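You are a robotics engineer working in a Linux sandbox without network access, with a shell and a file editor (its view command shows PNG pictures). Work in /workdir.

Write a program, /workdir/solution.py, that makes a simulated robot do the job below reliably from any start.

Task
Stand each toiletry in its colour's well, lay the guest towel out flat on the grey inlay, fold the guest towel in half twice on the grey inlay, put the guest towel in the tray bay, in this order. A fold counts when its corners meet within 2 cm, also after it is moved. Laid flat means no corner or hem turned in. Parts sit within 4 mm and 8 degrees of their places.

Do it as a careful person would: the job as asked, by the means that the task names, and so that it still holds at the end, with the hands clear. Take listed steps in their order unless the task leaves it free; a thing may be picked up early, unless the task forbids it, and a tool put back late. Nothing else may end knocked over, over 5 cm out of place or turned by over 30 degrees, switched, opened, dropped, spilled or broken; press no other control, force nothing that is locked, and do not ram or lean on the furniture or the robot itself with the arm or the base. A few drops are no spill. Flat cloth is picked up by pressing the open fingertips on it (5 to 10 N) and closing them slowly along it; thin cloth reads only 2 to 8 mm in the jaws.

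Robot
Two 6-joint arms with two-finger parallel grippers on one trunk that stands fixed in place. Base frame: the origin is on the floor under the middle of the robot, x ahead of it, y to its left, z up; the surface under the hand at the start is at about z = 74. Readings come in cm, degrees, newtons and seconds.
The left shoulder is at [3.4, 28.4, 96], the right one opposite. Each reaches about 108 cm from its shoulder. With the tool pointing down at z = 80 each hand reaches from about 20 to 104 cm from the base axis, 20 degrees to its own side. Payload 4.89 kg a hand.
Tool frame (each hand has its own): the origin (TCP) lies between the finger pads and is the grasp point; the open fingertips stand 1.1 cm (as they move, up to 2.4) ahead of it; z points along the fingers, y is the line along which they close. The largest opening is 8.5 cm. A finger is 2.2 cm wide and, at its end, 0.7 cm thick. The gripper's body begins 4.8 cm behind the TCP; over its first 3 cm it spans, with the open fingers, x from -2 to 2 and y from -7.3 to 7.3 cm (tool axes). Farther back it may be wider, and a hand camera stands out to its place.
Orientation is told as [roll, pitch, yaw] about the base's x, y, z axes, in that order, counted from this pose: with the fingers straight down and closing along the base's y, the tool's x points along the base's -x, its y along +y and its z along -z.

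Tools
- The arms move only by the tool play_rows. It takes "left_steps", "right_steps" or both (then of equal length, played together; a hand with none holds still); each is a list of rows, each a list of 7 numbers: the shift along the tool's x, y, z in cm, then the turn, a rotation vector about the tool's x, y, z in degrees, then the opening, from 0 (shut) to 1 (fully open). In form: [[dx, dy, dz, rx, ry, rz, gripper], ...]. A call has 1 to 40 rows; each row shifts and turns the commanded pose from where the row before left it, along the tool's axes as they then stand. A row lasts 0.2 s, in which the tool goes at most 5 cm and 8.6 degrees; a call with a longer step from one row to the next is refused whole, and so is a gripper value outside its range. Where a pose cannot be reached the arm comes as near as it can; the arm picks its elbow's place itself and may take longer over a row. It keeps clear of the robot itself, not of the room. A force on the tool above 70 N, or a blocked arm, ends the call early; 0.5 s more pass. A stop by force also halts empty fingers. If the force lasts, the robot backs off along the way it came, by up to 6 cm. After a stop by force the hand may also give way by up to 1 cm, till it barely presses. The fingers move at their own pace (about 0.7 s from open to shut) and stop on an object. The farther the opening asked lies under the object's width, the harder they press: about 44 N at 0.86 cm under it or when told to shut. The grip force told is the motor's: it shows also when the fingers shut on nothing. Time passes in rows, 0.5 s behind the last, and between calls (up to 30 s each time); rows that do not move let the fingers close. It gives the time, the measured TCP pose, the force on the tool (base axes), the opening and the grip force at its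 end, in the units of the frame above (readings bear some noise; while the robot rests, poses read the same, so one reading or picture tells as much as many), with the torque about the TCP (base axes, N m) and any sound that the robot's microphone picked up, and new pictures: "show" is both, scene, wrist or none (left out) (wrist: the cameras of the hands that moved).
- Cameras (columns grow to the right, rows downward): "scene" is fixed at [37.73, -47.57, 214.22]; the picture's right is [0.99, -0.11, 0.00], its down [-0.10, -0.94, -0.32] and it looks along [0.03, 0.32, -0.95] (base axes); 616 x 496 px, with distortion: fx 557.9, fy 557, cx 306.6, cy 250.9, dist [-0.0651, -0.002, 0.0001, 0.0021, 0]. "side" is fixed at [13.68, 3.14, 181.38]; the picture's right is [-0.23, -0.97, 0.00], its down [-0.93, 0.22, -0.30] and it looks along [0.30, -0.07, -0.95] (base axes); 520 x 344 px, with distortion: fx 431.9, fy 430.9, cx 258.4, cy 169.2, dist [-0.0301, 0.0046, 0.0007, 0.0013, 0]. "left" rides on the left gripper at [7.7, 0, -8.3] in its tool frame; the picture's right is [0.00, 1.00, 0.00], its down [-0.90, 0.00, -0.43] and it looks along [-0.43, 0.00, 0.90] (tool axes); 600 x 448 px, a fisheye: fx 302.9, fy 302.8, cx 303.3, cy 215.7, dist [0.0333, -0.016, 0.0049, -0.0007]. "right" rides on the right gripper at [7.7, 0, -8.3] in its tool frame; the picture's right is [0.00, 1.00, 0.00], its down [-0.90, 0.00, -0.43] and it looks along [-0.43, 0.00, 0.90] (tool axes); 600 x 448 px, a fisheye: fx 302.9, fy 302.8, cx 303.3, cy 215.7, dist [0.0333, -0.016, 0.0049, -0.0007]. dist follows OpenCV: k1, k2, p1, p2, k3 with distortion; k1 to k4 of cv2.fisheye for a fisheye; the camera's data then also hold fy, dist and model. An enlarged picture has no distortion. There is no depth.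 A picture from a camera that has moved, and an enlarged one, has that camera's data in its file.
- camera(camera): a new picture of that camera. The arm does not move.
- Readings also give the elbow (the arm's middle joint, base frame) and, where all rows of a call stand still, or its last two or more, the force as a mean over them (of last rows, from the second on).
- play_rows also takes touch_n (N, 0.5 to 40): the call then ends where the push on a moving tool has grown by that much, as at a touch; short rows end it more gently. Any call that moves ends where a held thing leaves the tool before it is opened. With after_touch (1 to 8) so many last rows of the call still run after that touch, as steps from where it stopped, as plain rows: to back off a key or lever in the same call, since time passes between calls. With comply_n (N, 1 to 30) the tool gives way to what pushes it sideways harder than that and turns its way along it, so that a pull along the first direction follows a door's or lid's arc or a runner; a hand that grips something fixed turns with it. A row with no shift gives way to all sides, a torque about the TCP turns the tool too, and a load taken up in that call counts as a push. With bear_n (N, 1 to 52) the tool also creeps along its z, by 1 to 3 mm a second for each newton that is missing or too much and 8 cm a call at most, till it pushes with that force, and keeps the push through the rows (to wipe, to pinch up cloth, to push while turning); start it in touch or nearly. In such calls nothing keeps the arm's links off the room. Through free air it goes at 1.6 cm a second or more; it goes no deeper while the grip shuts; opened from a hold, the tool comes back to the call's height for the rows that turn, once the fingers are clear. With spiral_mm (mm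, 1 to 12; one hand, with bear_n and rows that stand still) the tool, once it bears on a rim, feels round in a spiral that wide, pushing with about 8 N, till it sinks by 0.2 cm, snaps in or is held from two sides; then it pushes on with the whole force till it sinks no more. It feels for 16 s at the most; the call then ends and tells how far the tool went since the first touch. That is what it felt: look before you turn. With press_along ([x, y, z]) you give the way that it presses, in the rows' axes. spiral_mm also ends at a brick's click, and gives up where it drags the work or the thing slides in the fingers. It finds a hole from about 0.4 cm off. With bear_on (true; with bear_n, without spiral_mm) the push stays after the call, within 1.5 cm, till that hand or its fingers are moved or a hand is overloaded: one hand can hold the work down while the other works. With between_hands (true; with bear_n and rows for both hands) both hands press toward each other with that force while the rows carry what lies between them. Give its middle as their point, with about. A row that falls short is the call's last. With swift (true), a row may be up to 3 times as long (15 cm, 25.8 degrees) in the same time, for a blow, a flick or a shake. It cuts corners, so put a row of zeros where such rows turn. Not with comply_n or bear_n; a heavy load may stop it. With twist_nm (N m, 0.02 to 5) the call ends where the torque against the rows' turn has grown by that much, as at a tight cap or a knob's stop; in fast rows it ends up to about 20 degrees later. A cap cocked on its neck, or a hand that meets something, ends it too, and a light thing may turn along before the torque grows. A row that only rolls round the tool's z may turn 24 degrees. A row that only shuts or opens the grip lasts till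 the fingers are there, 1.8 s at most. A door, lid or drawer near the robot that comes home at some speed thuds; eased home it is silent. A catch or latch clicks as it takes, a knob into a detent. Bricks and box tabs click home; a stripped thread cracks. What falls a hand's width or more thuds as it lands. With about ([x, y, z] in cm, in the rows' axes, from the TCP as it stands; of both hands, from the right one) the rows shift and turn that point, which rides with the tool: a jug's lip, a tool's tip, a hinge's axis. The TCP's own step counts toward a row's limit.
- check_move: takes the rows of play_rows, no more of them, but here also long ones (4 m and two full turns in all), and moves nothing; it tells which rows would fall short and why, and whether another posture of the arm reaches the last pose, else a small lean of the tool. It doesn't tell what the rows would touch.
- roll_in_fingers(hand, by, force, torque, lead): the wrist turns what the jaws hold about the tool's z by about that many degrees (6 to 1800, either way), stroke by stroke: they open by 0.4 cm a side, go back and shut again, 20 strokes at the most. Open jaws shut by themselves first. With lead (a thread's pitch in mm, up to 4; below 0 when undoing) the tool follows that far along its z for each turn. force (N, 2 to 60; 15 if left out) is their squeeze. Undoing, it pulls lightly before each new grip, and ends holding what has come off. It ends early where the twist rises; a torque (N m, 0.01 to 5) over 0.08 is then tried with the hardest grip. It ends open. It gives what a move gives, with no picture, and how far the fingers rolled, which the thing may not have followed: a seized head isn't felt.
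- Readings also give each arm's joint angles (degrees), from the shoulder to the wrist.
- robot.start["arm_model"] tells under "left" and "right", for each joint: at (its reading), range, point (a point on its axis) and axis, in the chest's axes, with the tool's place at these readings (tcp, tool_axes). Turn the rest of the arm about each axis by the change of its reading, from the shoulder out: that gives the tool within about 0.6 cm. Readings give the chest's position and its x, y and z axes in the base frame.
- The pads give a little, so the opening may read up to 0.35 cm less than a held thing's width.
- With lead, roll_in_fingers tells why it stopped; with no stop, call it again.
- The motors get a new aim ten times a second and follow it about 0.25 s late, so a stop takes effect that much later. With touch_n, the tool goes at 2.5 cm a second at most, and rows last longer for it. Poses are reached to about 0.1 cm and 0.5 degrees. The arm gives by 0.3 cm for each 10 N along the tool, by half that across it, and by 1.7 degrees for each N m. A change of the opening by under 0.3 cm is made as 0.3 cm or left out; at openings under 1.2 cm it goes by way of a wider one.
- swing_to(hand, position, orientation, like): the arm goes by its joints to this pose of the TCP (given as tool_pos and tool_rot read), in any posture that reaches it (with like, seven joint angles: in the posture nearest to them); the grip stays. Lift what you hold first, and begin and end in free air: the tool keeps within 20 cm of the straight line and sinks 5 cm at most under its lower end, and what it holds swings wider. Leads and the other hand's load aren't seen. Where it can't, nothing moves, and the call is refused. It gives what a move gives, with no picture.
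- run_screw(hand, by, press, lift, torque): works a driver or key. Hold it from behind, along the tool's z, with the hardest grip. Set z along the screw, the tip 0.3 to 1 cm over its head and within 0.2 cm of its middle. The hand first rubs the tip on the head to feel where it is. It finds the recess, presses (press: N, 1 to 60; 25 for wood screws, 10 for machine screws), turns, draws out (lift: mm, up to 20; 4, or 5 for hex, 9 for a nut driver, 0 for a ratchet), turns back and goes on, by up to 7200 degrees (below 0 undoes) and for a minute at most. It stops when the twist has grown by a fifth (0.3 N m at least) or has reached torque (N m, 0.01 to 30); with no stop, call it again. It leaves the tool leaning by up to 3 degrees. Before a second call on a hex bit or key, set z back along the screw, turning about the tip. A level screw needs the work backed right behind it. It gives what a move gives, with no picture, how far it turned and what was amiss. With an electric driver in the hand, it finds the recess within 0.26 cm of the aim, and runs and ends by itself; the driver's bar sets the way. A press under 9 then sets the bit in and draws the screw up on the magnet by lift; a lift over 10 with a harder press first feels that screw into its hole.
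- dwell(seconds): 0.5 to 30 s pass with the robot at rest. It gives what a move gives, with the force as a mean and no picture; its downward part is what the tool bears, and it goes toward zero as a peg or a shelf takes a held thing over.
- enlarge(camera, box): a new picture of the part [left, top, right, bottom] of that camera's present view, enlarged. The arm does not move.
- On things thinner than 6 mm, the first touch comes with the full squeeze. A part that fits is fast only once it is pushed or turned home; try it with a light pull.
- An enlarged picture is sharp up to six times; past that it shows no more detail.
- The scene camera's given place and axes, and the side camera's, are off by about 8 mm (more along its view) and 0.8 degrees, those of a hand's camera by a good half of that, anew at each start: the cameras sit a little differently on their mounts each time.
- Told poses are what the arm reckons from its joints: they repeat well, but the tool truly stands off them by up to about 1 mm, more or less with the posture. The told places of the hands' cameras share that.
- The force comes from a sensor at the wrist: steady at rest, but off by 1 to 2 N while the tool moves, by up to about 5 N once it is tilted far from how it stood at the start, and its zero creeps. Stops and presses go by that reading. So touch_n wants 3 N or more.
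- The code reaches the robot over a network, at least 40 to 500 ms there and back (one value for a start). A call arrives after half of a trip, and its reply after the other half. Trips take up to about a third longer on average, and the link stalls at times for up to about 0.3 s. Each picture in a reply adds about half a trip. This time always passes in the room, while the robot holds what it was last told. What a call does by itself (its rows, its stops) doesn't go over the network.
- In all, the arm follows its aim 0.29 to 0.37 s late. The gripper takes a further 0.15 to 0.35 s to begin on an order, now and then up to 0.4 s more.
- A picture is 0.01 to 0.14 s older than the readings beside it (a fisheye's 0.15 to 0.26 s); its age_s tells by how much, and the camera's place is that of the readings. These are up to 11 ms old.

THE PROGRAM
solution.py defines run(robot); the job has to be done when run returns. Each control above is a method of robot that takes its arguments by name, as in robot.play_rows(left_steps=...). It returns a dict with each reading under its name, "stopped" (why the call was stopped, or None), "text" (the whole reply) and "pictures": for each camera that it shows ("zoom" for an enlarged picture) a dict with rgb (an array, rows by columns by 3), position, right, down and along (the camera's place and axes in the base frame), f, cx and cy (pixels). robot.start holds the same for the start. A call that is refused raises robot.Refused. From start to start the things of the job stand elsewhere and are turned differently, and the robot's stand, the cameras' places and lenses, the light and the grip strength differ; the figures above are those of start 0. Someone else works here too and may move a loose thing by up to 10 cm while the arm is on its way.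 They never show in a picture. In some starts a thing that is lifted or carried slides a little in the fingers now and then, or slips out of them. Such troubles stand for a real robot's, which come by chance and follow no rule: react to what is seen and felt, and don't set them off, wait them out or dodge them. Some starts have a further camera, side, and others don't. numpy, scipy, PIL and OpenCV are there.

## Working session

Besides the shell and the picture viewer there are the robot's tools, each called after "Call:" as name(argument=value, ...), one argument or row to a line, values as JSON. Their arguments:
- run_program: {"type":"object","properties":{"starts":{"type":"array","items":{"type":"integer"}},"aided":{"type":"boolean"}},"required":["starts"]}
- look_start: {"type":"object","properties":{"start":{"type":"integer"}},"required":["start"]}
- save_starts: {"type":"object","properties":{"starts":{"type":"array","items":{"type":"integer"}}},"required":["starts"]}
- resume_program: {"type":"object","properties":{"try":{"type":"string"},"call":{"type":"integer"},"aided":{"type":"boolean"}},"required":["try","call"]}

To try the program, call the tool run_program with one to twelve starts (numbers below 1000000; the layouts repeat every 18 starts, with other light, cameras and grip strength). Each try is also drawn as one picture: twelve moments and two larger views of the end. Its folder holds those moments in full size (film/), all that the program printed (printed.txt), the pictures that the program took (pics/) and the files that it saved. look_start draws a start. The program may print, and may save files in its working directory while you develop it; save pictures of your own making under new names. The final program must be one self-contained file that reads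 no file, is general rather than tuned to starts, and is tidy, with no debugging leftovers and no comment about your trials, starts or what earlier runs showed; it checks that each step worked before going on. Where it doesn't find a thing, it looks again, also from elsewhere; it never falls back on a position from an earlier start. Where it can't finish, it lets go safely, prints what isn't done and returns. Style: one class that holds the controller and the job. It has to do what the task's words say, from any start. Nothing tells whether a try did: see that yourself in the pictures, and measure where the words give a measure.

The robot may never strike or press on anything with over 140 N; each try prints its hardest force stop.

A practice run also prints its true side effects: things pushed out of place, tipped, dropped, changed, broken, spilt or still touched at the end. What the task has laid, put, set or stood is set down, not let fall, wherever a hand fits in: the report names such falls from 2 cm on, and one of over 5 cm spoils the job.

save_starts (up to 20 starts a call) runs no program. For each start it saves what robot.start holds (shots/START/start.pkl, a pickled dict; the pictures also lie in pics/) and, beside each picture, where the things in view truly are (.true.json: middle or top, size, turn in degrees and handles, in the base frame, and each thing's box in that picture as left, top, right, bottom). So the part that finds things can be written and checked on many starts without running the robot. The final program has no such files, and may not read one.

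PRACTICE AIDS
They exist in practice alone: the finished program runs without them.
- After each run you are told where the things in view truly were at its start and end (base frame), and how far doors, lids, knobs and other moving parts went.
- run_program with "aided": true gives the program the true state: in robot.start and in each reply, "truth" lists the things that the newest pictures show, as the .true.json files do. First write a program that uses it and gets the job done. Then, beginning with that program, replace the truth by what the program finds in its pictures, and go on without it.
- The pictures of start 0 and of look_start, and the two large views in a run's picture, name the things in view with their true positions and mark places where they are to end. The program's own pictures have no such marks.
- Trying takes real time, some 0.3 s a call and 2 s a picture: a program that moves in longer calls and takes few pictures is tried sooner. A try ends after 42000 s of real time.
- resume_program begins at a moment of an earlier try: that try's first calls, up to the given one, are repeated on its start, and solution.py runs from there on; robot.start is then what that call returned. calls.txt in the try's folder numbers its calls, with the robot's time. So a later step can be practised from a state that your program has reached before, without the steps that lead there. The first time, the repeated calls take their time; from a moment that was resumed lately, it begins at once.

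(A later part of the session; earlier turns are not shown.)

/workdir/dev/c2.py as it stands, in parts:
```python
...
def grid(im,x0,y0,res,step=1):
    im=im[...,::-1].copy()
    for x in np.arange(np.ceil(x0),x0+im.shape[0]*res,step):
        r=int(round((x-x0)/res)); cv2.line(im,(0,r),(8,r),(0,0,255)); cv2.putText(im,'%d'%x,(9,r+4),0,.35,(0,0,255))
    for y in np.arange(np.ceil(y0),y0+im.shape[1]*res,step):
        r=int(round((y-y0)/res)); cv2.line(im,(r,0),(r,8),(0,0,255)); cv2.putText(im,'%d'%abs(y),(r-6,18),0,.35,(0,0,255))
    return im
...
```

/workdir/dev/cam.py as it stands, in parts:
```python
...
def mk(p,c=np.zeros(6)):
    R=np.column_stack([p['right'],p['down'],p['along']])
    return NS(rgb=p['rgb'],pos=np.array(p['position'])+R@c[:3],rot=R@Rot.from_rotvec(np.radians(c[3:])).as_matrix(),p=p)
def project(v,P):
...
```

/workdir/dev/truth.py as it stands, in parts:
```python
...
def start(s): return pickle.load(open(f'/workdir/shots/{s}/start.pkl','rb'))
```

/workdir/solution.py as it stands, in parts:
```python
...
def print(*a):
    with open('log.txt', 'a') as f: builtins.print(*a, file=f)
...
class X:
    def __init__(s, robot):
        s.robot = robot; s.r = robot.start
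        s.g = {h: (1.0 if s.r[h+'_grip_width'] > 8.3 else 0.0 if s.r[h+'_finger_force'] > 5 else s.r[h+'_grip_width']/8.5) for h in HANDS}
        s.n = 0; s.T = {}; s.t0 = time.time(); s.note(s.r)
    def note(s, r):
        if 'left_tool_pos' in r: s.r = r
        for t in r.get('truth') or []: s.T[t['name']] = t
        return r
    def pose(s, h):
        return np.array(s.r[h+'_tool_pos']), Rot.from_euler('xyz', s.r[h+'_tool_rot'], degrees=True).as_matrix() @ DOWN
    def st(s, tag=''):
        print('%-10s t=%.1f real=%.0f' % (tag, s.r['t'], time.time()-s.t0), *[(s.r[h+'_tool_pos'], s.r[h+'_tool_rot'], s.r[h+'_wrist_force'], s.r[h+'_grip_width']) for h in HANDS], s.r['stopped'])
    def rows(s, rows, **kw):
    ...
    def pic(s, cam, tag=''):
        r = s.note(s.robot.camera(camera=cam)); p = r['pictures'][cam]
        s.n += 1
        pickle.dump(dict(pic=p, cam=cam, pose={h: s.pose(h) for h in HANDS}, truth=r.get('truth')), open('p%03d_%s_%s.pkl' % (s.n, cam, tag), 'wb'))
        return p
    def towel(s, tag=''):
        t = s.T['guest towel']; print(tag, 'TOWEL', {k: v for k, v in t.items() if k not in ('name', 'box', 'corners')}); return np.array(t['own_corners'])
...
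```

View /workdir/view/a.jpg

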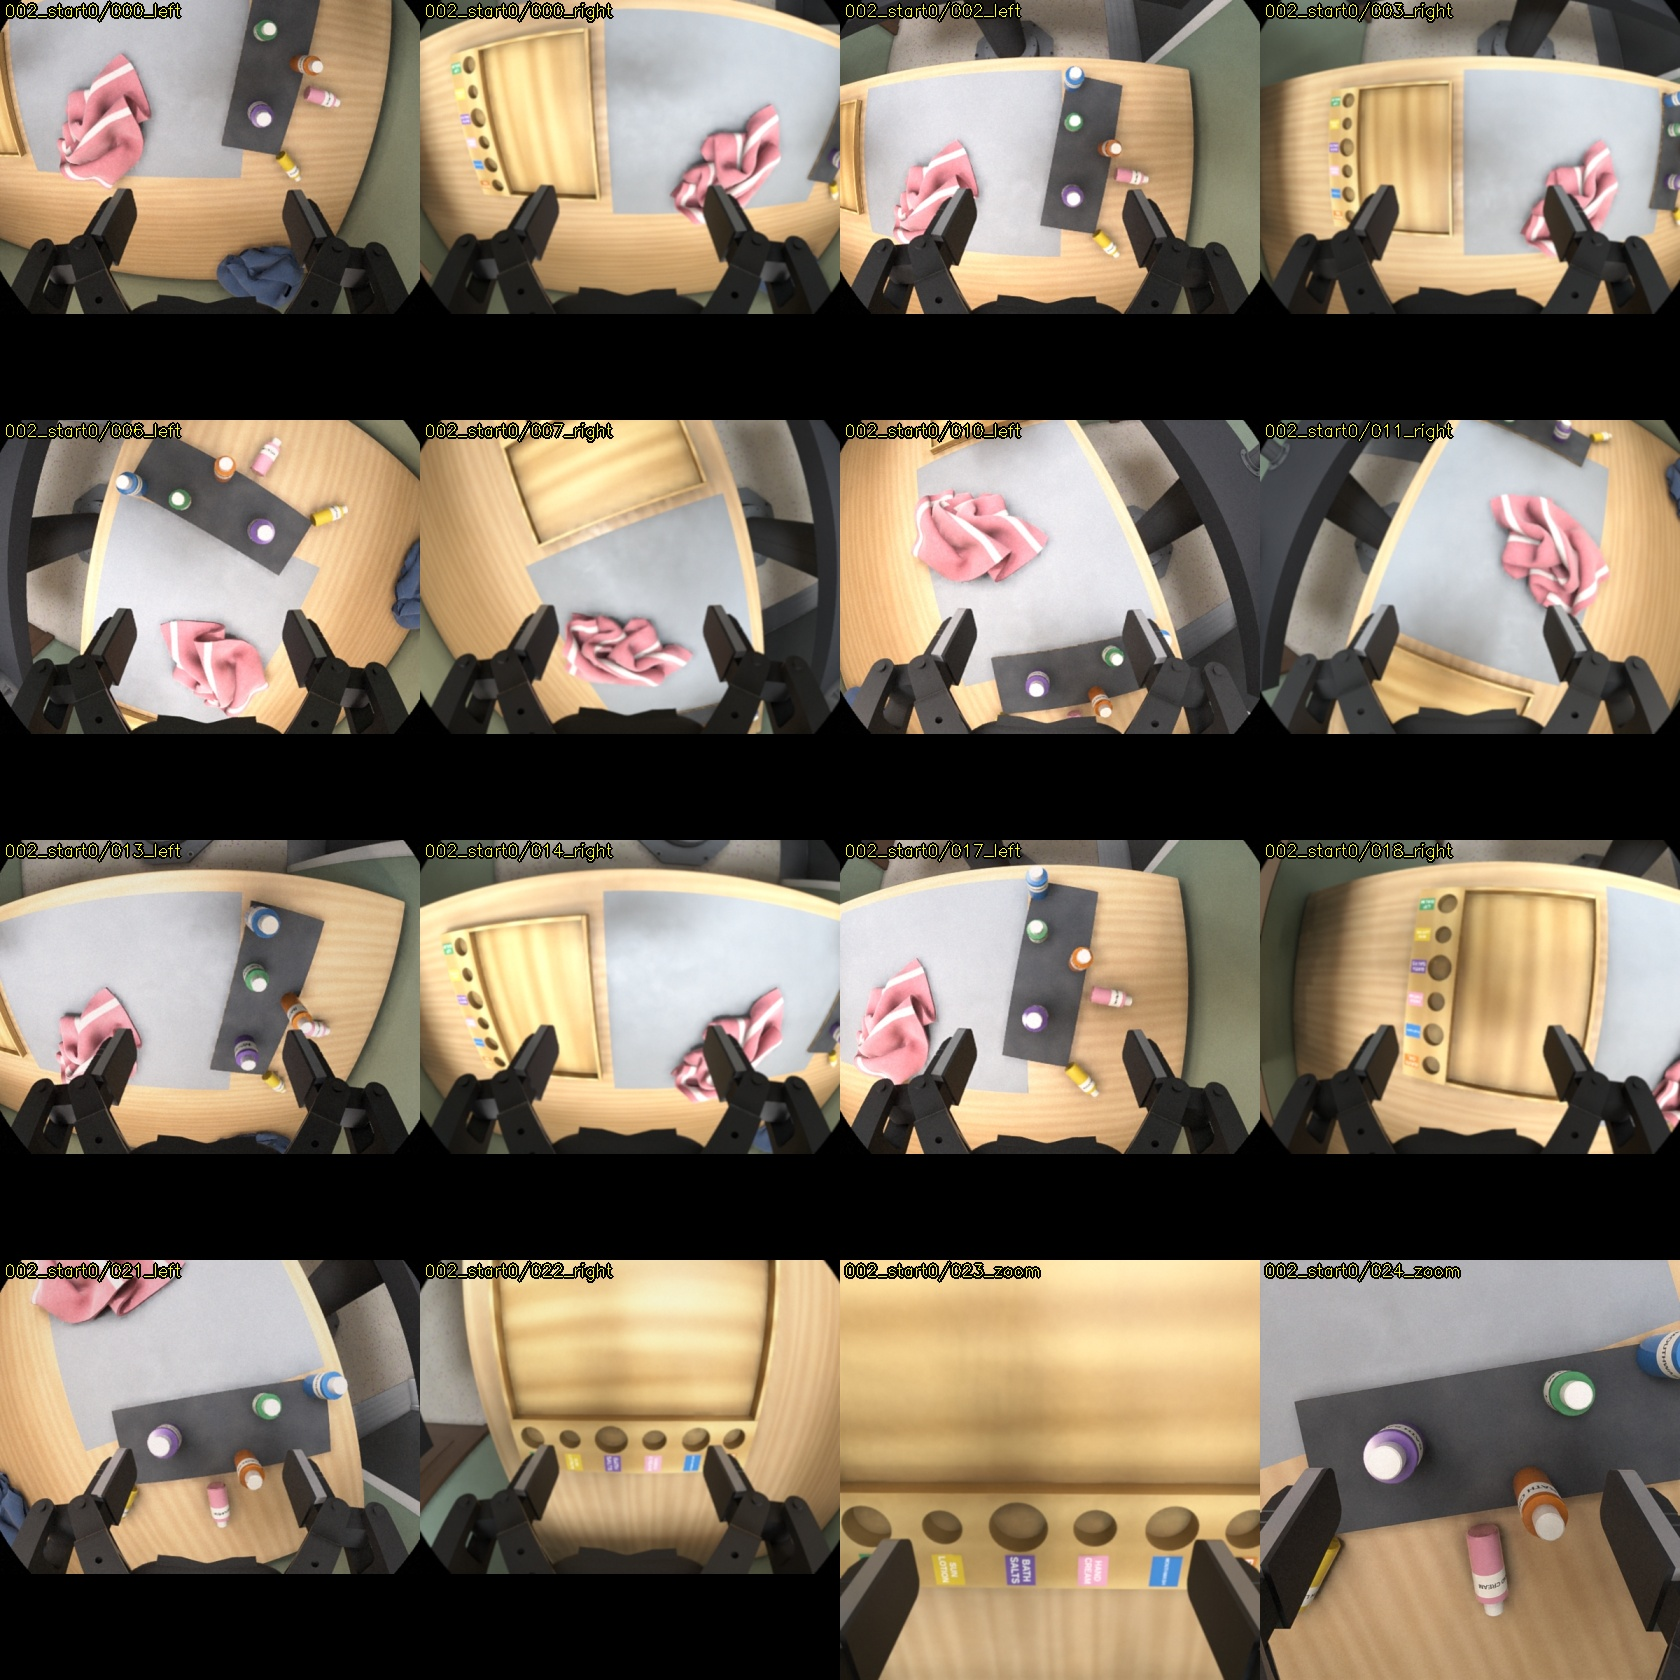

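```bash
cd /workdir && mkdir -p dev/old && mv dev/e[1-6].py dev/c[23].py dev/old/ && cat > dev/p0_head.py <<'EOF'
"""Stands the toiletries in their wells, then spreads, folds and stows the guest towel.

Lengths are in cm, angles in degrees, forces in newtons. Places are told in the table frame: the
base's axes, with the origin on the middle of the grey inlay. A pose is a pair (place, tool axes).
"""
from itertools import product
from types import SimpleNamespace

import cv2
import numpy as np
from scipy import ndimage
from scipy.optimize import least_squares, minimize
from scipy.spatial.transform import Rotation

# The robot.
HANDS = ("left", "right")
SIDE = {"left": 1, "right": -1}
OTHER = {"left": "right", "right": "left"}
OPEN = 8.5
ROW_SECONDS = 0.2
UP = np.array([0.0, 0.0, 1.0])
FINGERS_DOWN = np.diag([-1.0, 1.0, -1.0])

# The work station.
TABLE_HEIGHT = 74.0
INLAY_HALF = np.array([19.0, 25.0])
FRONT_EDGE, LEFT_WALL, RIGHT_WALL = -22.0, 55.5, -61.5

# Maps of the table top: rows run along x, columns along y.
CELL = 0.2
MAP_CORNER = np.array([-30.0, -64.0])
MAP_SHAPE = (380, 610)

# The toiletries: size, and the colour as hue, hue tolerance and least strength.
TOILETRIES = {
    "green": SimpleNamespace(radius=1.5, height=4.8, hue=-138, spread=28, strength=0.22),
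    "yellow": SimpleNamespace(radius=1.2, height=7.2, hue=-80, spread=11, strength=0.55),
    "purple": SimpleNamespace(radius=1.8, height=5.6, hue=58, spread=24, strength=0.22),
    "pink": SimpleNamespace(radius=1.3, height=6.8, hue=8, spread=22, strength=0.15),
    "blue": SimpleNamespace(radius=1.6, height=7.0, hue=145, spread=26, strength=0.28),
    "orange": SimpleNamespace(radius=1.4, height=7.6, hue=-51, spread=14, strength=0.60),
}
CAP_HEIGHT, CAP_SHARE = 1.2, 0.55
LABEL_BELOW_SHOULDER = (0.5, 2.3)

# The tray, from its middle. The wells lie along its x in the order of TOILETRIES.
TRAY_HALF, TRAY_TOP, TRAY_FLOOR = np.array([15.0, 13.5]), 2.2, 0.6
WELL_PITCH, WELL_Y, TAG_Y, TAG_HALF = 4.9, -8.5, -11.9, np.array([1.0, 1.3])
BAY_Y, BAY_HALF = 3.4, np.array([14.3, 9.4])

TOWEL_LONG, TOWEL_SHORT = 45.0, 30.0


def unit(vector):
    vector = np.asarray(vector, float)
    return vector / (np.linalg.norm(vector, axis=-1, keepdims=True) + 1e-12)


def span(a, b):
    return np.linalg.norm(np.subtract(a, b), axis=-1)


def wrap(angle, period=360):
    return (angle + period / 2) % period - period / 2


def bearing(vector):
    return np.degrees(np.arctan2(vector[1], vector[0]))


def turn(axis, angle):
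    return Rotation.from_rotvec(unit(axis) * np.radians(angle)).as_matrix()


def raised(points, height):
    """Points of the table's plane, put at a height."""
    points = np.asarray(points, float)[..., :2]
    return np.concatenate([points, np.full_like(points[..., :1], height)], -1)


def attitude(yaw=0.0, pitch=0.0):
    """Tool axes: fingers down, swung toward the hand's camera by pitch, then turned by yaw."""
    return turn(UP, yaw) @ turn([0, 1, 0], pitch) @ FINGERS_DOWN


def tip_ahead(opening):
    """How far the fingertips stand ahead of the TCP."""
    return np.sqrt(5.75 ** 2 - (opening / 2 - 0.57) ** 2) - 3.3


def rectangle(middle, half, yaw=0.0):
    signs = np.array([[-1, -1], [1, -1], [1, 1], [-1, 1]])
    return np.asarray(middle)[:2] + (signs * half) @ turn(UP, yaw)[:2, :2].T


def to_cells(points):
    return (np.asarray(points)[..., :2] - MAP_CORNER) / CELL


def from_cells(cells):
    return np.asarray(cells) * CELL + MAP_CORNER


def map_value(grid, points):
    cells = np.clip(np.rint(to_cells(points)).astype(int), 0, np.subtract(MAP_SHAPE, 1))
    return grid[cells[..., 0], cells[..., 1]]


def map_polygon(points):
    """The convex hull of the points as a mask on the map."""
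    hull = cv2.convexHull(np.rint(to_cells(points).reshape(-1, 2)[:, ::-1] * 16).astype(np.int32))
    return cv2.fillConvexPoly(np.zeros(MAP_SHAPE, np.uint8), hull, 1, shift=4) > 0


def distance_from(mask):
    return cv2.distanceTransform(np.uint8(~mask), cv2.DIST_L2, 5) * CELL


def grown(mask, by):
    """A mask on the map, widened or (below zero) narrowed."""
    return distance_from(mask) <= by if by >= 0 else distance_from(~mask) > -by


def largest_part(mask):
    labels, count = ndimage.label(mask)
    return labels == 1 + np.argmax(np.bincount(labels.ravel())[1:]) if count else mask


def sample(image, pixels):
    flat = pixels.reshape(-1, pixels.shape[-2], 2).astype(np.float32)
    values = cv2.remap(image, flat, None, cv2.INTER_LINEAR)
    return values.reshape(pixels.shape[:-1] + image.shape[2:])


def tint(rgb):
    """Hue and strength of colours that are told relative to the inlay's grey."""
    red, green, blue = np.moveaxis(np.log(np.maximum(rgb, 1e-3)), -1, 0)
    return np.degrees(np.arctan2(blue - green, red - green)), np.hypot(red - green, blue - green)


def require(condition, complaint):
    """Ends the present step, which its caller may try anew."""
    if not condition:
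        raise RuntimeError(complaint)


class Housekeeper:
    """The controller of both arms, and the job."""

    def __init__(self, robot):
        self.robot = robot
        self.reading = robot.start
        hands_middle = np.mean([robot.start[hand + "_tool_pos"] for hand in HANDS], axis=0)
        self.origin = raised(hands_middle, TABLE_HEIGHT)
        self.opening = {hand: OPEN for hand in HANDS}
        self.mount_error = {hand: np.zeros(6) for hand in HANDS}
        self.grey = {hand: np.full(3, 170.0) for hand in HANDS}
        self.map_points = from_cells(np.moveaxis(np.indices(MAP_SHAPE), 0, -1))
        self.towel = np.zeros(MAP_SHAPE, bool)
        self.board = np.zeros(MAP_SHAPE, bool)
        self.tray = None
        self.bottles = {}
        self.seated = set()

    # ---------------------------------------------------------------- moving

    def pose(self, hand):
        axes = Rotation.from_euler("xyz", self.reading[hand + "_tool_rot"], degrees=True)
        return self.reading[hand + "_tool_pos"] - self.origin, axes.as_matrix() @ FINGERS_DOWN

    def width(self, hand):
        return self.reading[hand + "_grip_width"]

    def force(self, hand):
        return np.array(self.reading[hand + "_wrist_force"])

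    def arm(self, hand, place, axes):
        """The arm's posture for a pose: heading, stretch, wrist angles and the wrist's housings."""
        base = np.add(self.robot.start["arm_model"][hand]["point"][0],
                      self.reading["chest position"]) - self.origin
        wrist = place - 24.2 * axes[:, 2]
        offset = np.arcsin(13.4 / max(span(wrist[:2], base[:2]), 14.0))
        heading = bearing(wrist - base) + SIDE[hand] * np.degrees(offset)
        across = turn(UP, heading)[:, 1]
        ahead = unit(np.cross(axes[:, 2], across))
        knee = wrist - 10.0 * ahead
        outward = SIDE[hand] * across
        return SimpleNamespace(
            heading=heading,
            stretch=span(knee + 13.4 * outward, base),
            bend=np.degrees(np.arcsin(np.clip(axes[:, 2] @ outward, -1, 1))),
            roll=np.degrees(np.arctan2(-axes[:, 1] @ ahead, -axes[:, 0] @ ahead)),
            housings=np.array([wrist, knee, knee + 13.4 * outward]))

    def coordinates(self, hand, place, axes):
        """A pose as place, lean and yaw; between such, the wrist stays inside its range."""
        place = np.asarray(place, float)
        lean = unit(np.cross(-UP, axes[:, 2])) * np.arccos(np.clip(-axes[2, 2], -1, 1))
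        yaw = bearing(Rotation.from_rotvec(-lean).apply(-axes[:, 0]))
        heading = self.arm(hand, place, axes).heading
        return np.array([*place, *np.degrees(lean[:2]), heading + wrap(yaw - heading)])

    @staticmethod
    def pose_at(coordinates):
        lean = Rotation.from_rotvec(np.radians([*coordinates[3:5], 0.0])).as_matrix()
        return coordinates[:3], lean @ attitude(coordinates[5])

    def play(self, rows, **options):
        """Plays rows whose last number is the opening in cm. Returns why they stopped, if so."""
        for first in range(0, len(next(iter(rows.values()))), 40):
            steps = {hand + "_steps": [[*map(float, row[:6]), float(row[6]) / OPEN]
                                       for row in rows[hand][first:first + 40]] for hand in rows}
            self.reading = self.robot.play_rows(**steps, **options)
            if self.reading["stopped"]:
                break
        return self.reading["stopped"]

    def move(self, *waypoints, speed=22.0, smooth=2, **options):
        """Goes through waypoints, each a dict of poses by hand. Tells whether a touch ended it."""
        hands = list(waypoints[0])
        path = [np.array([self.coordinates(hand, *self.pose(hand)) for hand in hands])]
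        for waypoint in waypoints:
            goal = np.array([self.coordinates(hand, *waypoint[hand]) for hand in hands])
            count = max(span(goal[:, :3], path[-1][:, :3]).max() / (speed * ROW_SECONDS),
                        span(goal[:, 3:], path[-1][:, 3:]).max() / 7.5, 1)
            path += list(np.linspace(path[-1], goal, int(np.ceil(count)) + 1)[1:])
        path = path[:1] * (smooth - 1) + path + path[-1:] * (smooth - 1)
        path = [np.mean(path[i:i + smooth], axis=0) for i in range(len(path) - smooth + 1)]
        rows = {hand: [] for hand in hands}
        while len(path) > 1:
            steps = [self.step(self.pose_at(a), self.pose_at(b)) for a, b in zip(*path[:2])]
            if max(np.linalg.norm(step[3:]) for step in steps) > 8.5:
                path.insert(1, (path[0] + path[1]) / 2)
                continue
            path.pop(0)
            for hand, step in zip(hands, steps):
                rows[hand].append([*step, self.opening[hand]])
        stopped = self.play(rows, **options)
        require(not stopped or "touch_n" in options and "left the tool" not in stopped, stopped)
        return bool(stopped)

    @staticmethod
    def step(start, end):
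        turning = Rotation.from_matrix(start[1].T @ end[1]).as_rotvec()
        return np.array([*(start[1].T @ (end[0] - start[0])), *np.degrees(turning)])

    def shift(self, hands, by, **options):
        poses = {hand: self.pose(hand) for hand in hands}
        return self.move({hand: (place + by, axes) for hand, (place, axes) in poses.items()},
                         **options)

    def grip(self, hands, opening, rows=1):
        steps = {hand: [[0] * 6 + [width] for width in
                        np.linspace(self.opening[hand], opening, rows + 1)[1:]] for hand in hands}
        self.opening.update(dict.fromkeys(hands, opening))
        self.play(steps)

    def rest(self, rows=2):
        self.play({hand: [[0] * 6 + [self.opening[hand]]] * rows for hand in HANDS})

    @staticmethod
    def gripper_shape(opening):
        """Points on the gripper in the tool frame, by finger, section and point."""
        tip, half = tip_ahead(opening), opening / 2
        cuts = np.array([(tip, 1.1, half, half + 0.75), (tip - 3.7, 1.15, half, half + 1.5),
                         (tip - 4.6, 1.95, half - 0.2, half + 3.1),
                         (-7.8, 2.0, 0.0, 5.6 + 0.4 * half), (-10.0, 3.6, 0.0, 4.6 + 0.3 * half),
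                         (-22.0, 3.8, 0.0, 3.8)])
        z, wide, inner, outer = np.linspace(cuts[:-1], cuts[1:], 7).transpose(2, 1, 0)
        outline = list(product((-1, 0, 1), (0, 0.33, 0.67, 1)))
        return np.array([np.concatenate(
            [np.stack([x * wide, side * (inner + y * (outer - inner)), z], -1) for x, y in outline],
            axis=1) for side in (1, -1)])

    # ---------------------------------------------------------------- seeing

    def look(self, hand):
        return self.view_of(hand, self.robot.camera(camera=hand)["pictures"][hand])

    def view_of(self, hand, picture):
        """A picture with its camera's true place, what the fingers leave free, and true colours."""
        view = SimpleNamespace(hand=hand, picture=picture)
        self.mount(view, self.mount_error[hand])
        raw = cv2.GaussianBlur(picture["rgb"].astype(np.float32), (0, 0), 0.7) + 4
        free = np.zeros(raw.shape[:2], np.uint8)
        cv2.circle(free, (int(picture["cx"]), int(picture["cy"])), 335, 1, -1)
        place, axes = self.pose(hand)
        for finger in self.gripper_shape(self.width(hand)):
            for section in finger[:3]:
                pixels = self.project(view, place + section @ axes.T).astype(np.int32)
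                cv2.fillConvexPoly(free, cv2.convexHull(pixels), 0)
        view.free = cv2.erode(free, np.ones((7, 7)), borderValue=0).astype(np.float32)
        inlay = np.mgrid[-17:17:0.5, -23:20:0.5].transpose(1, 2, 0)
        pixels = self.project(view, raised(inlay, 0))
        colours = sample(raw, pixels)[sample(view.free, pixels) > 0.99]
        colours = colours[colours.min(axis=1) > 60]
        redness = np.log(colours[:, 0] / colours[:, 1])
        if len(colours) > 600 and np.percentile(redness, 8) < 0.12:
            self.grey[hand] = np.median(colours[redness < np.percentile(redness, 8) + 0.05], axis=0)
        view.rgb = (raw / self.grey[hand]).astype(np.float32)
        return view

    def mount(self, view, error):
        told = np.column_stack([view.picture[key] for key in ("right", "down", "along")])
        view.place = view.picture["position"] + told @ error[:3] - self.origin
        view.axes = told @ Rotation.from_rotvec(np.radians(error[3:])).as_matrix()

    @staticmethod
    def project(view, points):
        lens = view.picture
        local = (points - view.place) @ view.axes
        off_axis = np.hypot(local[..., 0], local[..., 1]) + 1e-9
        angle = np.minimum(np.arctan2(off_axis, local[..., 2]), 1.5)
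        scale = angle * np.polyval([*lens["dist"][::-1], 1], angle ** 2) / off_axis
        return (lens["cx"], lens["cy"]) + local[..., :2] * scale[..., None] * (lens["f"], lens["fy"])

    @staticmethod
    def locate(view, pixels, height):
        """Where the rays of pixels meet a level plane."""
        lens = view.picture
        flat = (np.asarray(pixels, float) - (lens["cx"], lens["cy"])) / (lens["f"], lens["fy"])
        angle = bent = np.linalg.norm(flat, axis=-1, keepdims=True) + 1e-9
        for _ in range(5):
            angle = bent / np.polyval([*lens["dist"][::-1], 1], angle ** 2)
        rays = np.concatenate([flat / bent * np.sin(angle), np.cos(angle)], -1) @ view.axes.T
        return view.place + rays * (height - view.place[2]) / np.minimum(rays[..., 2:], -1e-3)

    def top_view(self, views, height):
        """The map's colours, each from the steepest view of it, and the mask of what is seen."""
        points = raised(self.map_points, height)
        rgb, best = np.ones(MAP_SHAPE + (3,), np.float32), np.full(MAP_SHAPE, 0.5)
        for view in views:
            pixels = self.project(view, points)
            steep = unit(view.place - points)[..., 2] * (sample(view.free, pixels) > 0.99)
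            rgb[steep > best] = sample(view.rgb, pixels)[steep > best]
            best = np.maximum(best, steep)
        return rgb, best > 0.5

    def find_inlay(self, views):
        """Moves the origin to the grey rectangle in the wood. Tells whether there is one."""
        rgb, seen = self.top_view(views, 0)
        warmth = np.clip(np.log(rgb[..., 0] / rgb[..., 2]) - 0.22, -0.2, 0.2)
        warmth *= seen & (rgb.min(axis=-1) > 0.3)
        inner = np.pad(np.zeros(np.rint(2 * INLAY_HALF / CELL).astype(int) - 20), 10,
                       constant_values=-1)
        pattern = np.pad(inner, 10, constant_values=1).astype(np.float32)
        match = cv2.filter2D(warmth, -1, pattern / np.abs(pattern).sum(),
                             borderType=cv2.BORDER_CONSTANT)
        if match.max() < 0.05:
            return False
        self.origin = self.origin + raised(self.map_points[match == match.max()][0], 0)
        return True

    def inlay_edges(self, view, middle, yaw, reach):
        """Pixels on the inlay's rim, each with that side's normal and the pixels per cm across."""
        found = []
        across = np.arange(-reach - 0.8, reach + 0.81, 0.05)
        for normal in np.array([[1, 0], [-1, 0], [0, 1], [0, -1]]):
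            length = INLAY_HALF @ np.abs(normal[::-1]) - 1
            along = np.arange(-length, length, 0.1)[:, None, None] * normal[::-1]
            points = raised(normal * INLAY_HALF + along + across[:, None] * normal, 0)
            pixels = self.project(view, points @ turn(UP, yaw).T + raised(middle, 0))
            colours = ndimage.uniform_filter1d(sample(view.rgb, pixels), 5, axis=0)[2::5]
            slopes = ndimage.gaussian_filter1d(colours[..., 0] - colours[..., 2], 3, order=1)
            for line, colour, slope in zip(pixels[2::5], colours, slopes):
                k = 16 + np.argmax(slope[16:-16])
                if colour[k - 14:k + 15].min() < 0.25 or slope[k] <= max(slope[k - 1], slope[k + 1]):
                    continue
                red, green, blue = np.log(colour[k + 10] / colour[k - 10])
                if red - blue > 0.25 and 0.3 < (green - blue) / (red - blue) < 0.9 > abs(green) * 3:
                    low, peak, high = slope[k - 1:k + 2]
                    stride = line[k + 1] - line[k]
                    pixel = line[k] + stride * (high - low) / (4 * peak - 2 * low - 2 * high)
                    found.append([*pixel, *normal, np.linalg.norm(stride) / 0.05])
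        return np.reshape(found, (-1, 5))

    def fit_mount(self, views):
        """Fits a hand camera's mounting error and the inlay's middle to the inlay's rim."""
        def misfit(guess):
            parts = [guess[:6], guess[9:]]
            for view, edge in zip(views, edges):
                self.mount(view, guess[:6])
                points = self.locate(view, edge[:, :2], 0) - raised(guess[6:8], 0)
                out = ((points @ turn(UP, guess[8]))[:, :2] * edge[:, 2:4]).sum(axis=1)
                parts.append((out - np.abs(edge[:, 2:4]) @ INLAY_HALF) * edge[:, 4] - guess[9])
            return np.concatenate(parts)

        best = np.zeros(10)
        for reach in (2.2, 0.6):
            for view in views:
                self.mount(view, best[:6])
            edges = [self.inlay_edges(view, best[6:8], best[8], reach) for view in views]
            fit = least_squares(misfit, best, loss="soft_l1", f_scale=0.3)
            best = fit.x
        require(len(fit.fun) > 200 and np.median(np.abs(fit.fun)) < 0.8, "the inlay is not clear")
        return best[:6], best[6:8]

    def calibrate(self, height):
        """Finds the inlay, and from several views of it how the cameras sit on the hands."""
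        def both_look(x, y, z, yaw, pitch):
            self.move({hand: ([x, side * y, z], attitude(side * yaw, pitch))
                       for hand, side in SIDE.items()})
            return [self.look(hand) for hand in HANDS]

        views = both_look(0, 20, height, 0, 15)
        require(self.find_inlay(views), "the inlay is not in sight")
        for station in ((-1, 17, 26, 70, 35), (-12, 18, 16, 0, 10), (-1, 21, 26, -80, 10)):
            views += both_look(*station)
        middles = []
        for hand in HANDS:
            self.mount_error[hand], middle = self.fit_mount([v for v in views if v.hand == hand])
            middles.append(middle)
        self.origin = self.origin + raised(np.mean(middles, axis=0), 0)
EOF
cat > dev/w_collect.py <<'EOF'


import pickle, time, traceback
np.set_printoptions(precision=2, suppress=True, linewidth=200)
def log(*a):
    with open('log.txt', 'a') as f: print(*a, file=f)
class Dev(Housekeeper):
    n = 0
    def look(self, hand):
        r = self.robot.camera(camera=hand); p = r['pictures'][hand]
        v = self.view_of(hand, p); self.n += 1
        pickle.dump(dict(hand=hand, pic=p, reading={k: x for k, x in self.reading.items() if k != 'pictures'}, origin=self.origin, mount=self.mount_error, grey=self.grey, truth=r.get('truth'), arm=self.robot.start['arm_model']), open('v%03d.pkl' % self.n, 'wb'))
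        return v
def run(robot):
    h = Dev(robot); t = time.process_time()
    h.calibrate(30); print(h.origin, h.mount_error, time.process_time()-t)
    for L, R in ((([-10,21,26], attitude(-90,10)), ([-1,-46,18], attitude(90,22))), (([10,21,26], attitude(-90,10)), ([-1,-36,26], attitude(90,10))), (([-4,26,14], attitude(0,5)), ([-1,-46,12], attitude(-45,-22)))):
        h.move({'left': L, 'right': R}); h.look('left'); h.look('right')
    h.move({'left': ([-2,18,13], attitude(90,-25)), 'right': ([-1,-36,26], attitude(0,0))}); h.look('left')
    robot.enlarge(camera='left', box=[60,40,300,280]); robot.enlarge(camera='left', box=[300,40,540,280])
EOF
cat dev/p0_head.py dev/w_collect.py > solution.py; python3 -c "import solution"; nproc
```

```text
2
```

Call:
run_program(
  starts=[1,3,4,5,6,8,9,10,11,13,15,17],
  aided=true,
)

```text
start 1: the program ran to its end; ended at 29 s after 25 calls; force stops 0; side effects: none; picture: runs/010_start1/film.png
truly, at the start (base frame, cm): bath oil flask middle [47.9, 33.9, 78.7], turned -41.0 degrees; mouthwash flask middle [67.3, 19.0, 75.6], turned 177.0 degrees; hand cream flask middle [52.9, 21.6, 75.3], turned 0.0 degrees; bath salts jar middle [59.6, 35.8, 77.7], turned 21.0 degrees; sun lotion flask middle [68.3, 34.6, 78.5], turned -67.0 degrees; lip balm pot middle [40.7, 21.4, 75.5], turned 175.0 degrees; guest towel middle [60.8, 4.8, 76.4], its own corners [[56.9, 4.8, 74.3], [69.0, -3.5, 74.3], [69.6, 9.5, 74.3], [45.2, 7.0, 74.3]], 26% lying open; grey inlay top [56.0, -1.0, 74.0], turned -90.0 degrees; tray bay top [55.0, -38.1, 74.6], turned -90.0 degrees; work board middle [54.2, 30.5, 74.4], turned -90.0 degrees; bath tray middle [55.0, -41.5, 75.1], turned -90.0 degrees
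truly, at the end (base frame, cm): bath oil flask middle [47.9, 33.9, 78.7], turned -41.0 degrees; mouthwash flask middle [67.3, 19.0, 75.6], turned 177.0 degrees; hand cream flask middle [52.9, 21.6, 75.3], turned 0.0 degrees; bath salts jar middle [59.6, 35.8, 77.7], turned 21.0 degrees; sun lotion flask middle [68.3, 34.6, 78.5], turned -67.0 degrees; lip balm pot middle [40.7, 21.4, 75.5], turned 175.0 degrees; guest towel middle [60.8, 4.8, 76.4], its own corners [[56.9, 4.8, 74.3], [69.0, -3.5, 74.3], [69.6, 9.5, 74.3], [45.2, 7.0, 74.3]], 26% lying open; grey inlay top [56.0, -1.0, 74.0], turned -90.0 degrees; tray bay top [55.0, -38.1, 74.6], turned -90.0 degrees; work board middle [54.2, 30.5, 74.4], turned -90.0 degrees; bath tray middle [55.0, -41.5, 75.1], turned -90.0 degrees; letter box lock of flat 7 middle [56.2, -66.0, 99.0], turned to 0.0 degrees (shut 0.0, open 90.0); letter box door of flat 7 middle [66.2, -64.6, 100.7], turned to 0.0 degrees (shut 0.0, open 88.0); letter flap of flat 7 middle [66.2, -64.6, 104.0], turned to -0.0 degrees (shut 0.0, open 80.0); letter box door of flat 8 middle [39.2, -64.6, 100.7], turned to 0.0 degrees (shut 0.0, open 88.0); letter box door of flat 5 middle [66.2, -64.6, 113.2], turned to 0.0 degrees (shut 0.0, open 88.0)
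truly, parts that move: letter box door of flat 7 turns from 0 (shut) to 88 (open) degrees: 0 at the start, 0 to 0 on the way, 0 at the end; letter box door of flat 8 turns from 0 (shut) to 88 (open) degrees: 0 at the start, 0 to 0 on the way, 0 at the end; letter box lock of flat 7 turns from 0 (shut) to 90 (open) degrees: 0 at the start, 0 to 0 on the way, 0 at the end; letter flap of flat 7 turns from 0 (shut) to 80 (open) degrees: -0 at the start, -0 to -0 on the way, -0 at the end; letter box door of flat 5 turns from 0 (shut) to 88 (open) degrees: 0 at the start, 0 to 0 on the way, 0 at the end
[56.04 -0.94 74.  ] {'left': array([-0.34, -0.11,  0.2 ,  0.15,  0.12,  0.27]), 'right': array([ 0.35, -0.36, -1.  , -0.41, -0.01, -0.24])} 1.3978221530000001

start 3: the program ran to its end; ended at 33 s after 25 calls; force stops 0; side effects: none; picture: runs/010_start3/film.png
truly, at the start (base frame, cm): bath oil flask middle [58.7, 24.2, 75.4], turned -177.0 degrees; mouthwash flask middle [71.2, 24.3, 75.6], turned 0.0 degrees; hand cream flask middle [51.2, 34.6, 78.3], turned 51.0 degrees; bath salts jar middle [40.9, 39.1, 75.8], turned 90.0 degrees; sun lotion flask middle [50.0, 30.0, 78.5], turned -163.0 degrees; lip balm pot middle [59.4, 37.9, 77.3], turned -34.0 degrees; guest towel middle [63.6, 3.6, 76.4], its own corners [[59.4, 3.4, 74.3], [71.5, -4.9, 74.3], [73.5, 6.3, 74.3], [47.8, 4.5, 74.3]], 27% lying open; grey inlay top [61.0, 4.0, 74.0], turned -90.0 degrees; tray bay top [60.0, -33.1, 74.6], turned -90.0 degrees; work board middle [60.5, 34.8, 74.4], turned -90.0 degrees; bath tray middle [60.0, -36.5, 75.1], turned -90.0 degrees; letter box door of flat 7 middle [71.2, -59.6, 100.7], turned to 0.0 degrees (shut 0.0, open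 88.0); letter flap of flat 7 middle [71.2, -59.6, 104.0], turned to -0.0 degrees (shut 0.0, open 80.0); letter box door of flat 8 middle [44.2, -59.6, 100.7], turned to 0.0 degrees (shut 0.0, open 88.0); letter flap of flat 8 middle [44.2, -59.6, 104.0], turned to -0.0 degrees (shut 0.0, open 80.0); letter box door of flat 6 middle [44.2, -59.6, 113.2], turned to 0.0 degrees (shut 0.0, open 88.0)
truly, at the end (base frame, cm): bath oil flask middle [58.7, 24.2, 75.4], turned -177.0 degrees; mouthwash flask middle [71.2, 24.3, 75.6], turned 0.0 degrees; hand cream flask middle [51.2, 34.6, 78.3], turned 51.0 degrees; bath salts jar middle [40.9, 39.1, 75.8], turned 90.0 degrees; sun lotion flask middle [50.0, 30.0, 78.5], turned -163.0 degrees; lip balm pot middle [59.4, 37.9, 77.3], turned -34.0 degrees; guest towel middle [63.6, 3.6, 76.4], its own corners [[59.4, 3.4, 74.3], [71.5, -4.9, 74.3], [73.5, 6.3, 74.3], [47.8, 4.5, 74.3]], 27% lying open; grey inlay top [61.0, 4.0, 74.0], turned -90.0 degrees; tray bay top [60.0, -33.1, 74.6], turned -90.0 degrees; work board middle [60.5, 34.8, 74.4], turned -90.0 degrees; bath tray middle [60.0, -36.5, 75.1], turned -90.0 degrees; letter box lock of flat 7 middle [61.2, -61.0, 99.0], turned to 0.0 degrees (shut 0.0, open 90.0); letter box door of flat 7 middle [71.2, -59.6, 100.7], turned to 0.0 degrees (shut 0.0, open 88.0); letter flap of flat 7 middle [71.2, -59.6, 104.0], turned to -0.0 degrees (shut 0.0, open 80.0); letter box door of flat 8 middle [44.2, -59.6, 100.7], turned to 0.0 degrees (shut 0.0, open 88.0); letter flap of flat 8 middle [44.2, -59.6, 104.0], turned to -0.0 degrees (shut 0.0, open 80.0)
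truly, parts that move: letter box door of flat 7 turns from 0 (shut) to 88 (open) degrees: 0 at the start, 0 to 0 on the way, 0 at the end; letter flap of flat 7 turns from 0 (shut) to 80 (open) degrees: -0 at the start, -0 to -0 on the way, -0 at the end; letter box door of flat 8 turns from 0 (shut) to 88 (open) degrees: 0 at the start, 0 to 0 on the way, 0 at the end; letter flap of flat 8 turns from 0 (shut) to 80 (open) degrees: -0 at the start, -0 to -0 on the way, -0 at the end; letter box door of flat 6 turns from 0 (shut) to 88 (open) degrees: 0 at the start, 0 to 0 on the way, 0 at the end; letter box lock of flat 8 turns from 0 (shut) to 90 (open) degrees: 0 at the start, 0 to 0 on the way, 0 at the end; letter box lock of flat 7 turns from 0 (shut) to 90 (open) degrees: 0 at the start, 0 to 0 on the way, 0 at the end
[60.98  4.07 74.  ] {'left': array([ 0.44, -0.57, -0.39,  0.17, -0.09, -0.65]), 'right': array([-0.09,  0.14,  0.32, -0.33, -0.19,  0.01])} 1.3576945449999998

start 4: the program ran to its end; ended at 28 s after 25 calls; force stops 0; side effects: none; picture: runs/010_start4/film.png
truly, at the start (base frame, cm): bath oil flask middle [48.4, 32.6, 78.7], turned 136.0 degrees; mouthwash flask middle [66.8, 18.4, 75.6], turned -2.0 degrees; hand cream flask middle [39.4, 30.8, 78.3], turned -172.0 degrees; bath salts jar middle [51.1, 25.3, 77.7], turned 112.0 degrees; sun lotion flask middle [56.3, 39.3, 75.2], turned -2.0 degrees; lip balm pot middle [44.1, 21.2, 75.5], turned -3.0 degrees; guest towel middle [55.7, 8.8, 76.2], its own corners [[51.8, 8.4, 74.3], [64.9, 1.2, 74.3], [66.8, 14.6, 74.3], [39.9, 9.5, 74.3]], 26% lying open; grey inlay top [56.0, -1.0, 74.0], turned -90.0 degrees; tray bay top [55.0, -38.1, 74.6],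 turned -90.0 degrees; work board middle [53.6, 29.9, 74.4], turned -93.0 degrees; bath tray middle [55.0, -41.5, 75.1], turned -90.0 degrees
truly, at the end (base frame, cm): bath oil flask middle [48.4, 32.6, 78.7], turned 136.0 degrees; mouthwash flask middle [66.8, 18.4, 75.6], turned -2.0 degrees; hand cream flask middle [39.4, 30.8, 78.3], turned -172.0 degrees; bath salts jar middle [51.1, 25.3, 77.7], turned 112.0 degrees; sun lotion flask middle [56.3, 39.3, 75.2], turned -2.0 degrees; lip balm pot middle [44.1, 21.2, 75.5], turned -3.0 degrees; guest towel middle [55.7, 8.8, 76.2], its own corners [[51.8, 8.4, 74.3], [64.9, 1.2, 74.3], [66.8, 14.6, 74.3], [39.9, 9.5, 74.3]], 26% lying open; grey inlay top [56.0, -1.0, 74.0], turned -90.0 degrees; tray bay top [55.0, -38.1, 74.6], turned -90.0 degrees; work board middle [53.6, 29.9, 74.4], turned -93.0 degrees; bath tray middle [55.0, -41.5, 75.1], turned -90.0 degrees; letter box lock of flat 7 middle [56.2, -66.0, 99.0], turned to 0.0 degrees (shut 0.0, open 90.0); letter box door of flat 7 middle [66.2, -64.6, 100.7], turned to 0.0 degrees (shut 0.0, open 88.0); letter flap of flat 7 middle [66.2, -64.6, 104.0], turned to -0.0 degrees (shut 0.0, open 80.0); letter box lock of flat 5 middle [56.2, -66.0, 111.5], turned to 0.0 degrees (shut 0.0, open 90.0); letter box door of flat 8 middle [39.2, -64.6, 100.7], turned to 0.0 degrees (shut 0.0, open 88.0)
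truly, parts that move: letter box lock of flat 7 turns from 0 (shut) to 90 (open) degrees: 0 at the start, 0 to 0 on the way, 0 at the end; letter box door of flat 7 turns from 0 (shut) to 88 (open) degrees: 0 at the start, 0 to 0 on the way, 0 at the end; letter flap of flat 7 turns from 0 (shut) to 80 (open) degrees: -0 at the start, -0 to -0 on the way, -0 at the end; letter box door of flat 8 turns from 0 (shut) to 88 (open) degrees: 0 at the start, 0 to 0 on the way, 0 at the end; letter flap of flat 8 turns from 0 (shut) to 80 (open) degrees: -0 at the start, -0 to -0 on the way, -0 at the end; letter box lock of flat 5 turns from 0 (shut) to 90 (open) degrees: 0 at the start, 0 to 0 on the way, 0 at the end
[55.99 -1.01 74.  ] {'left': array([ 0.37,  0.01, -0.22, -0.32,  0.13, -0.28]), 'right': array([ 0.14,  0.36,  0.94, -0.09, -0.  ,  0.06])} 1.337202446

start 5: the program ran to its end; ended at 29 s after 25 calls; force stops 0; side effects: none; picture: runs/010_start5/film.png
truly, at the start (base frame, cm): bath oil flask middle [36.8, 24.6, 75.4], turned 94.0 degrees; mouthwash flask middle [68.2, 23.3, 78.4], turned -86.0 degrees; hand cream flask middle [63.0, 35.0, 75.3], turned 3.0 degrees; bath salts jar middle [70.2, 29.3, 77.7], turned 92.0 degrees; sun lotion flask middle [58.6, 15.8, 75.2], turned 13.0 degrees; lip balm pot middle [47.5, 29.2, 77.3], turned -16.0 degrees; guest towel middle [61.9, -3.5, 76.2], its own corners [[58.0, -3.9, 74.3], [71.1, -11.1, 74.3], [73.1, 2.1, 74.3], [46.1, -3.0, 74.3]], 26% lying open; grey inlay top [56.0, -6.0, 74.0], turned -90.0 degrees; tray bay top [55.0, -43.1, 74.6], turned -90.0 degrees; work board middle [55.6, 24.9, 74.4], turned -86.0 degrees; bath tray middle [55.0, -46.5, 75.1], turned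 -90.0 degrees; letter flap of flat 7 middle [66.2, -69.6, 104.0], turned to -0.0 degrees (shut 0.0, open 80.0); letter box door of flat 7 middle [66.2, -69.6, 100.7], turned to 0.0 degrees (shut 0.0, open 88.0)
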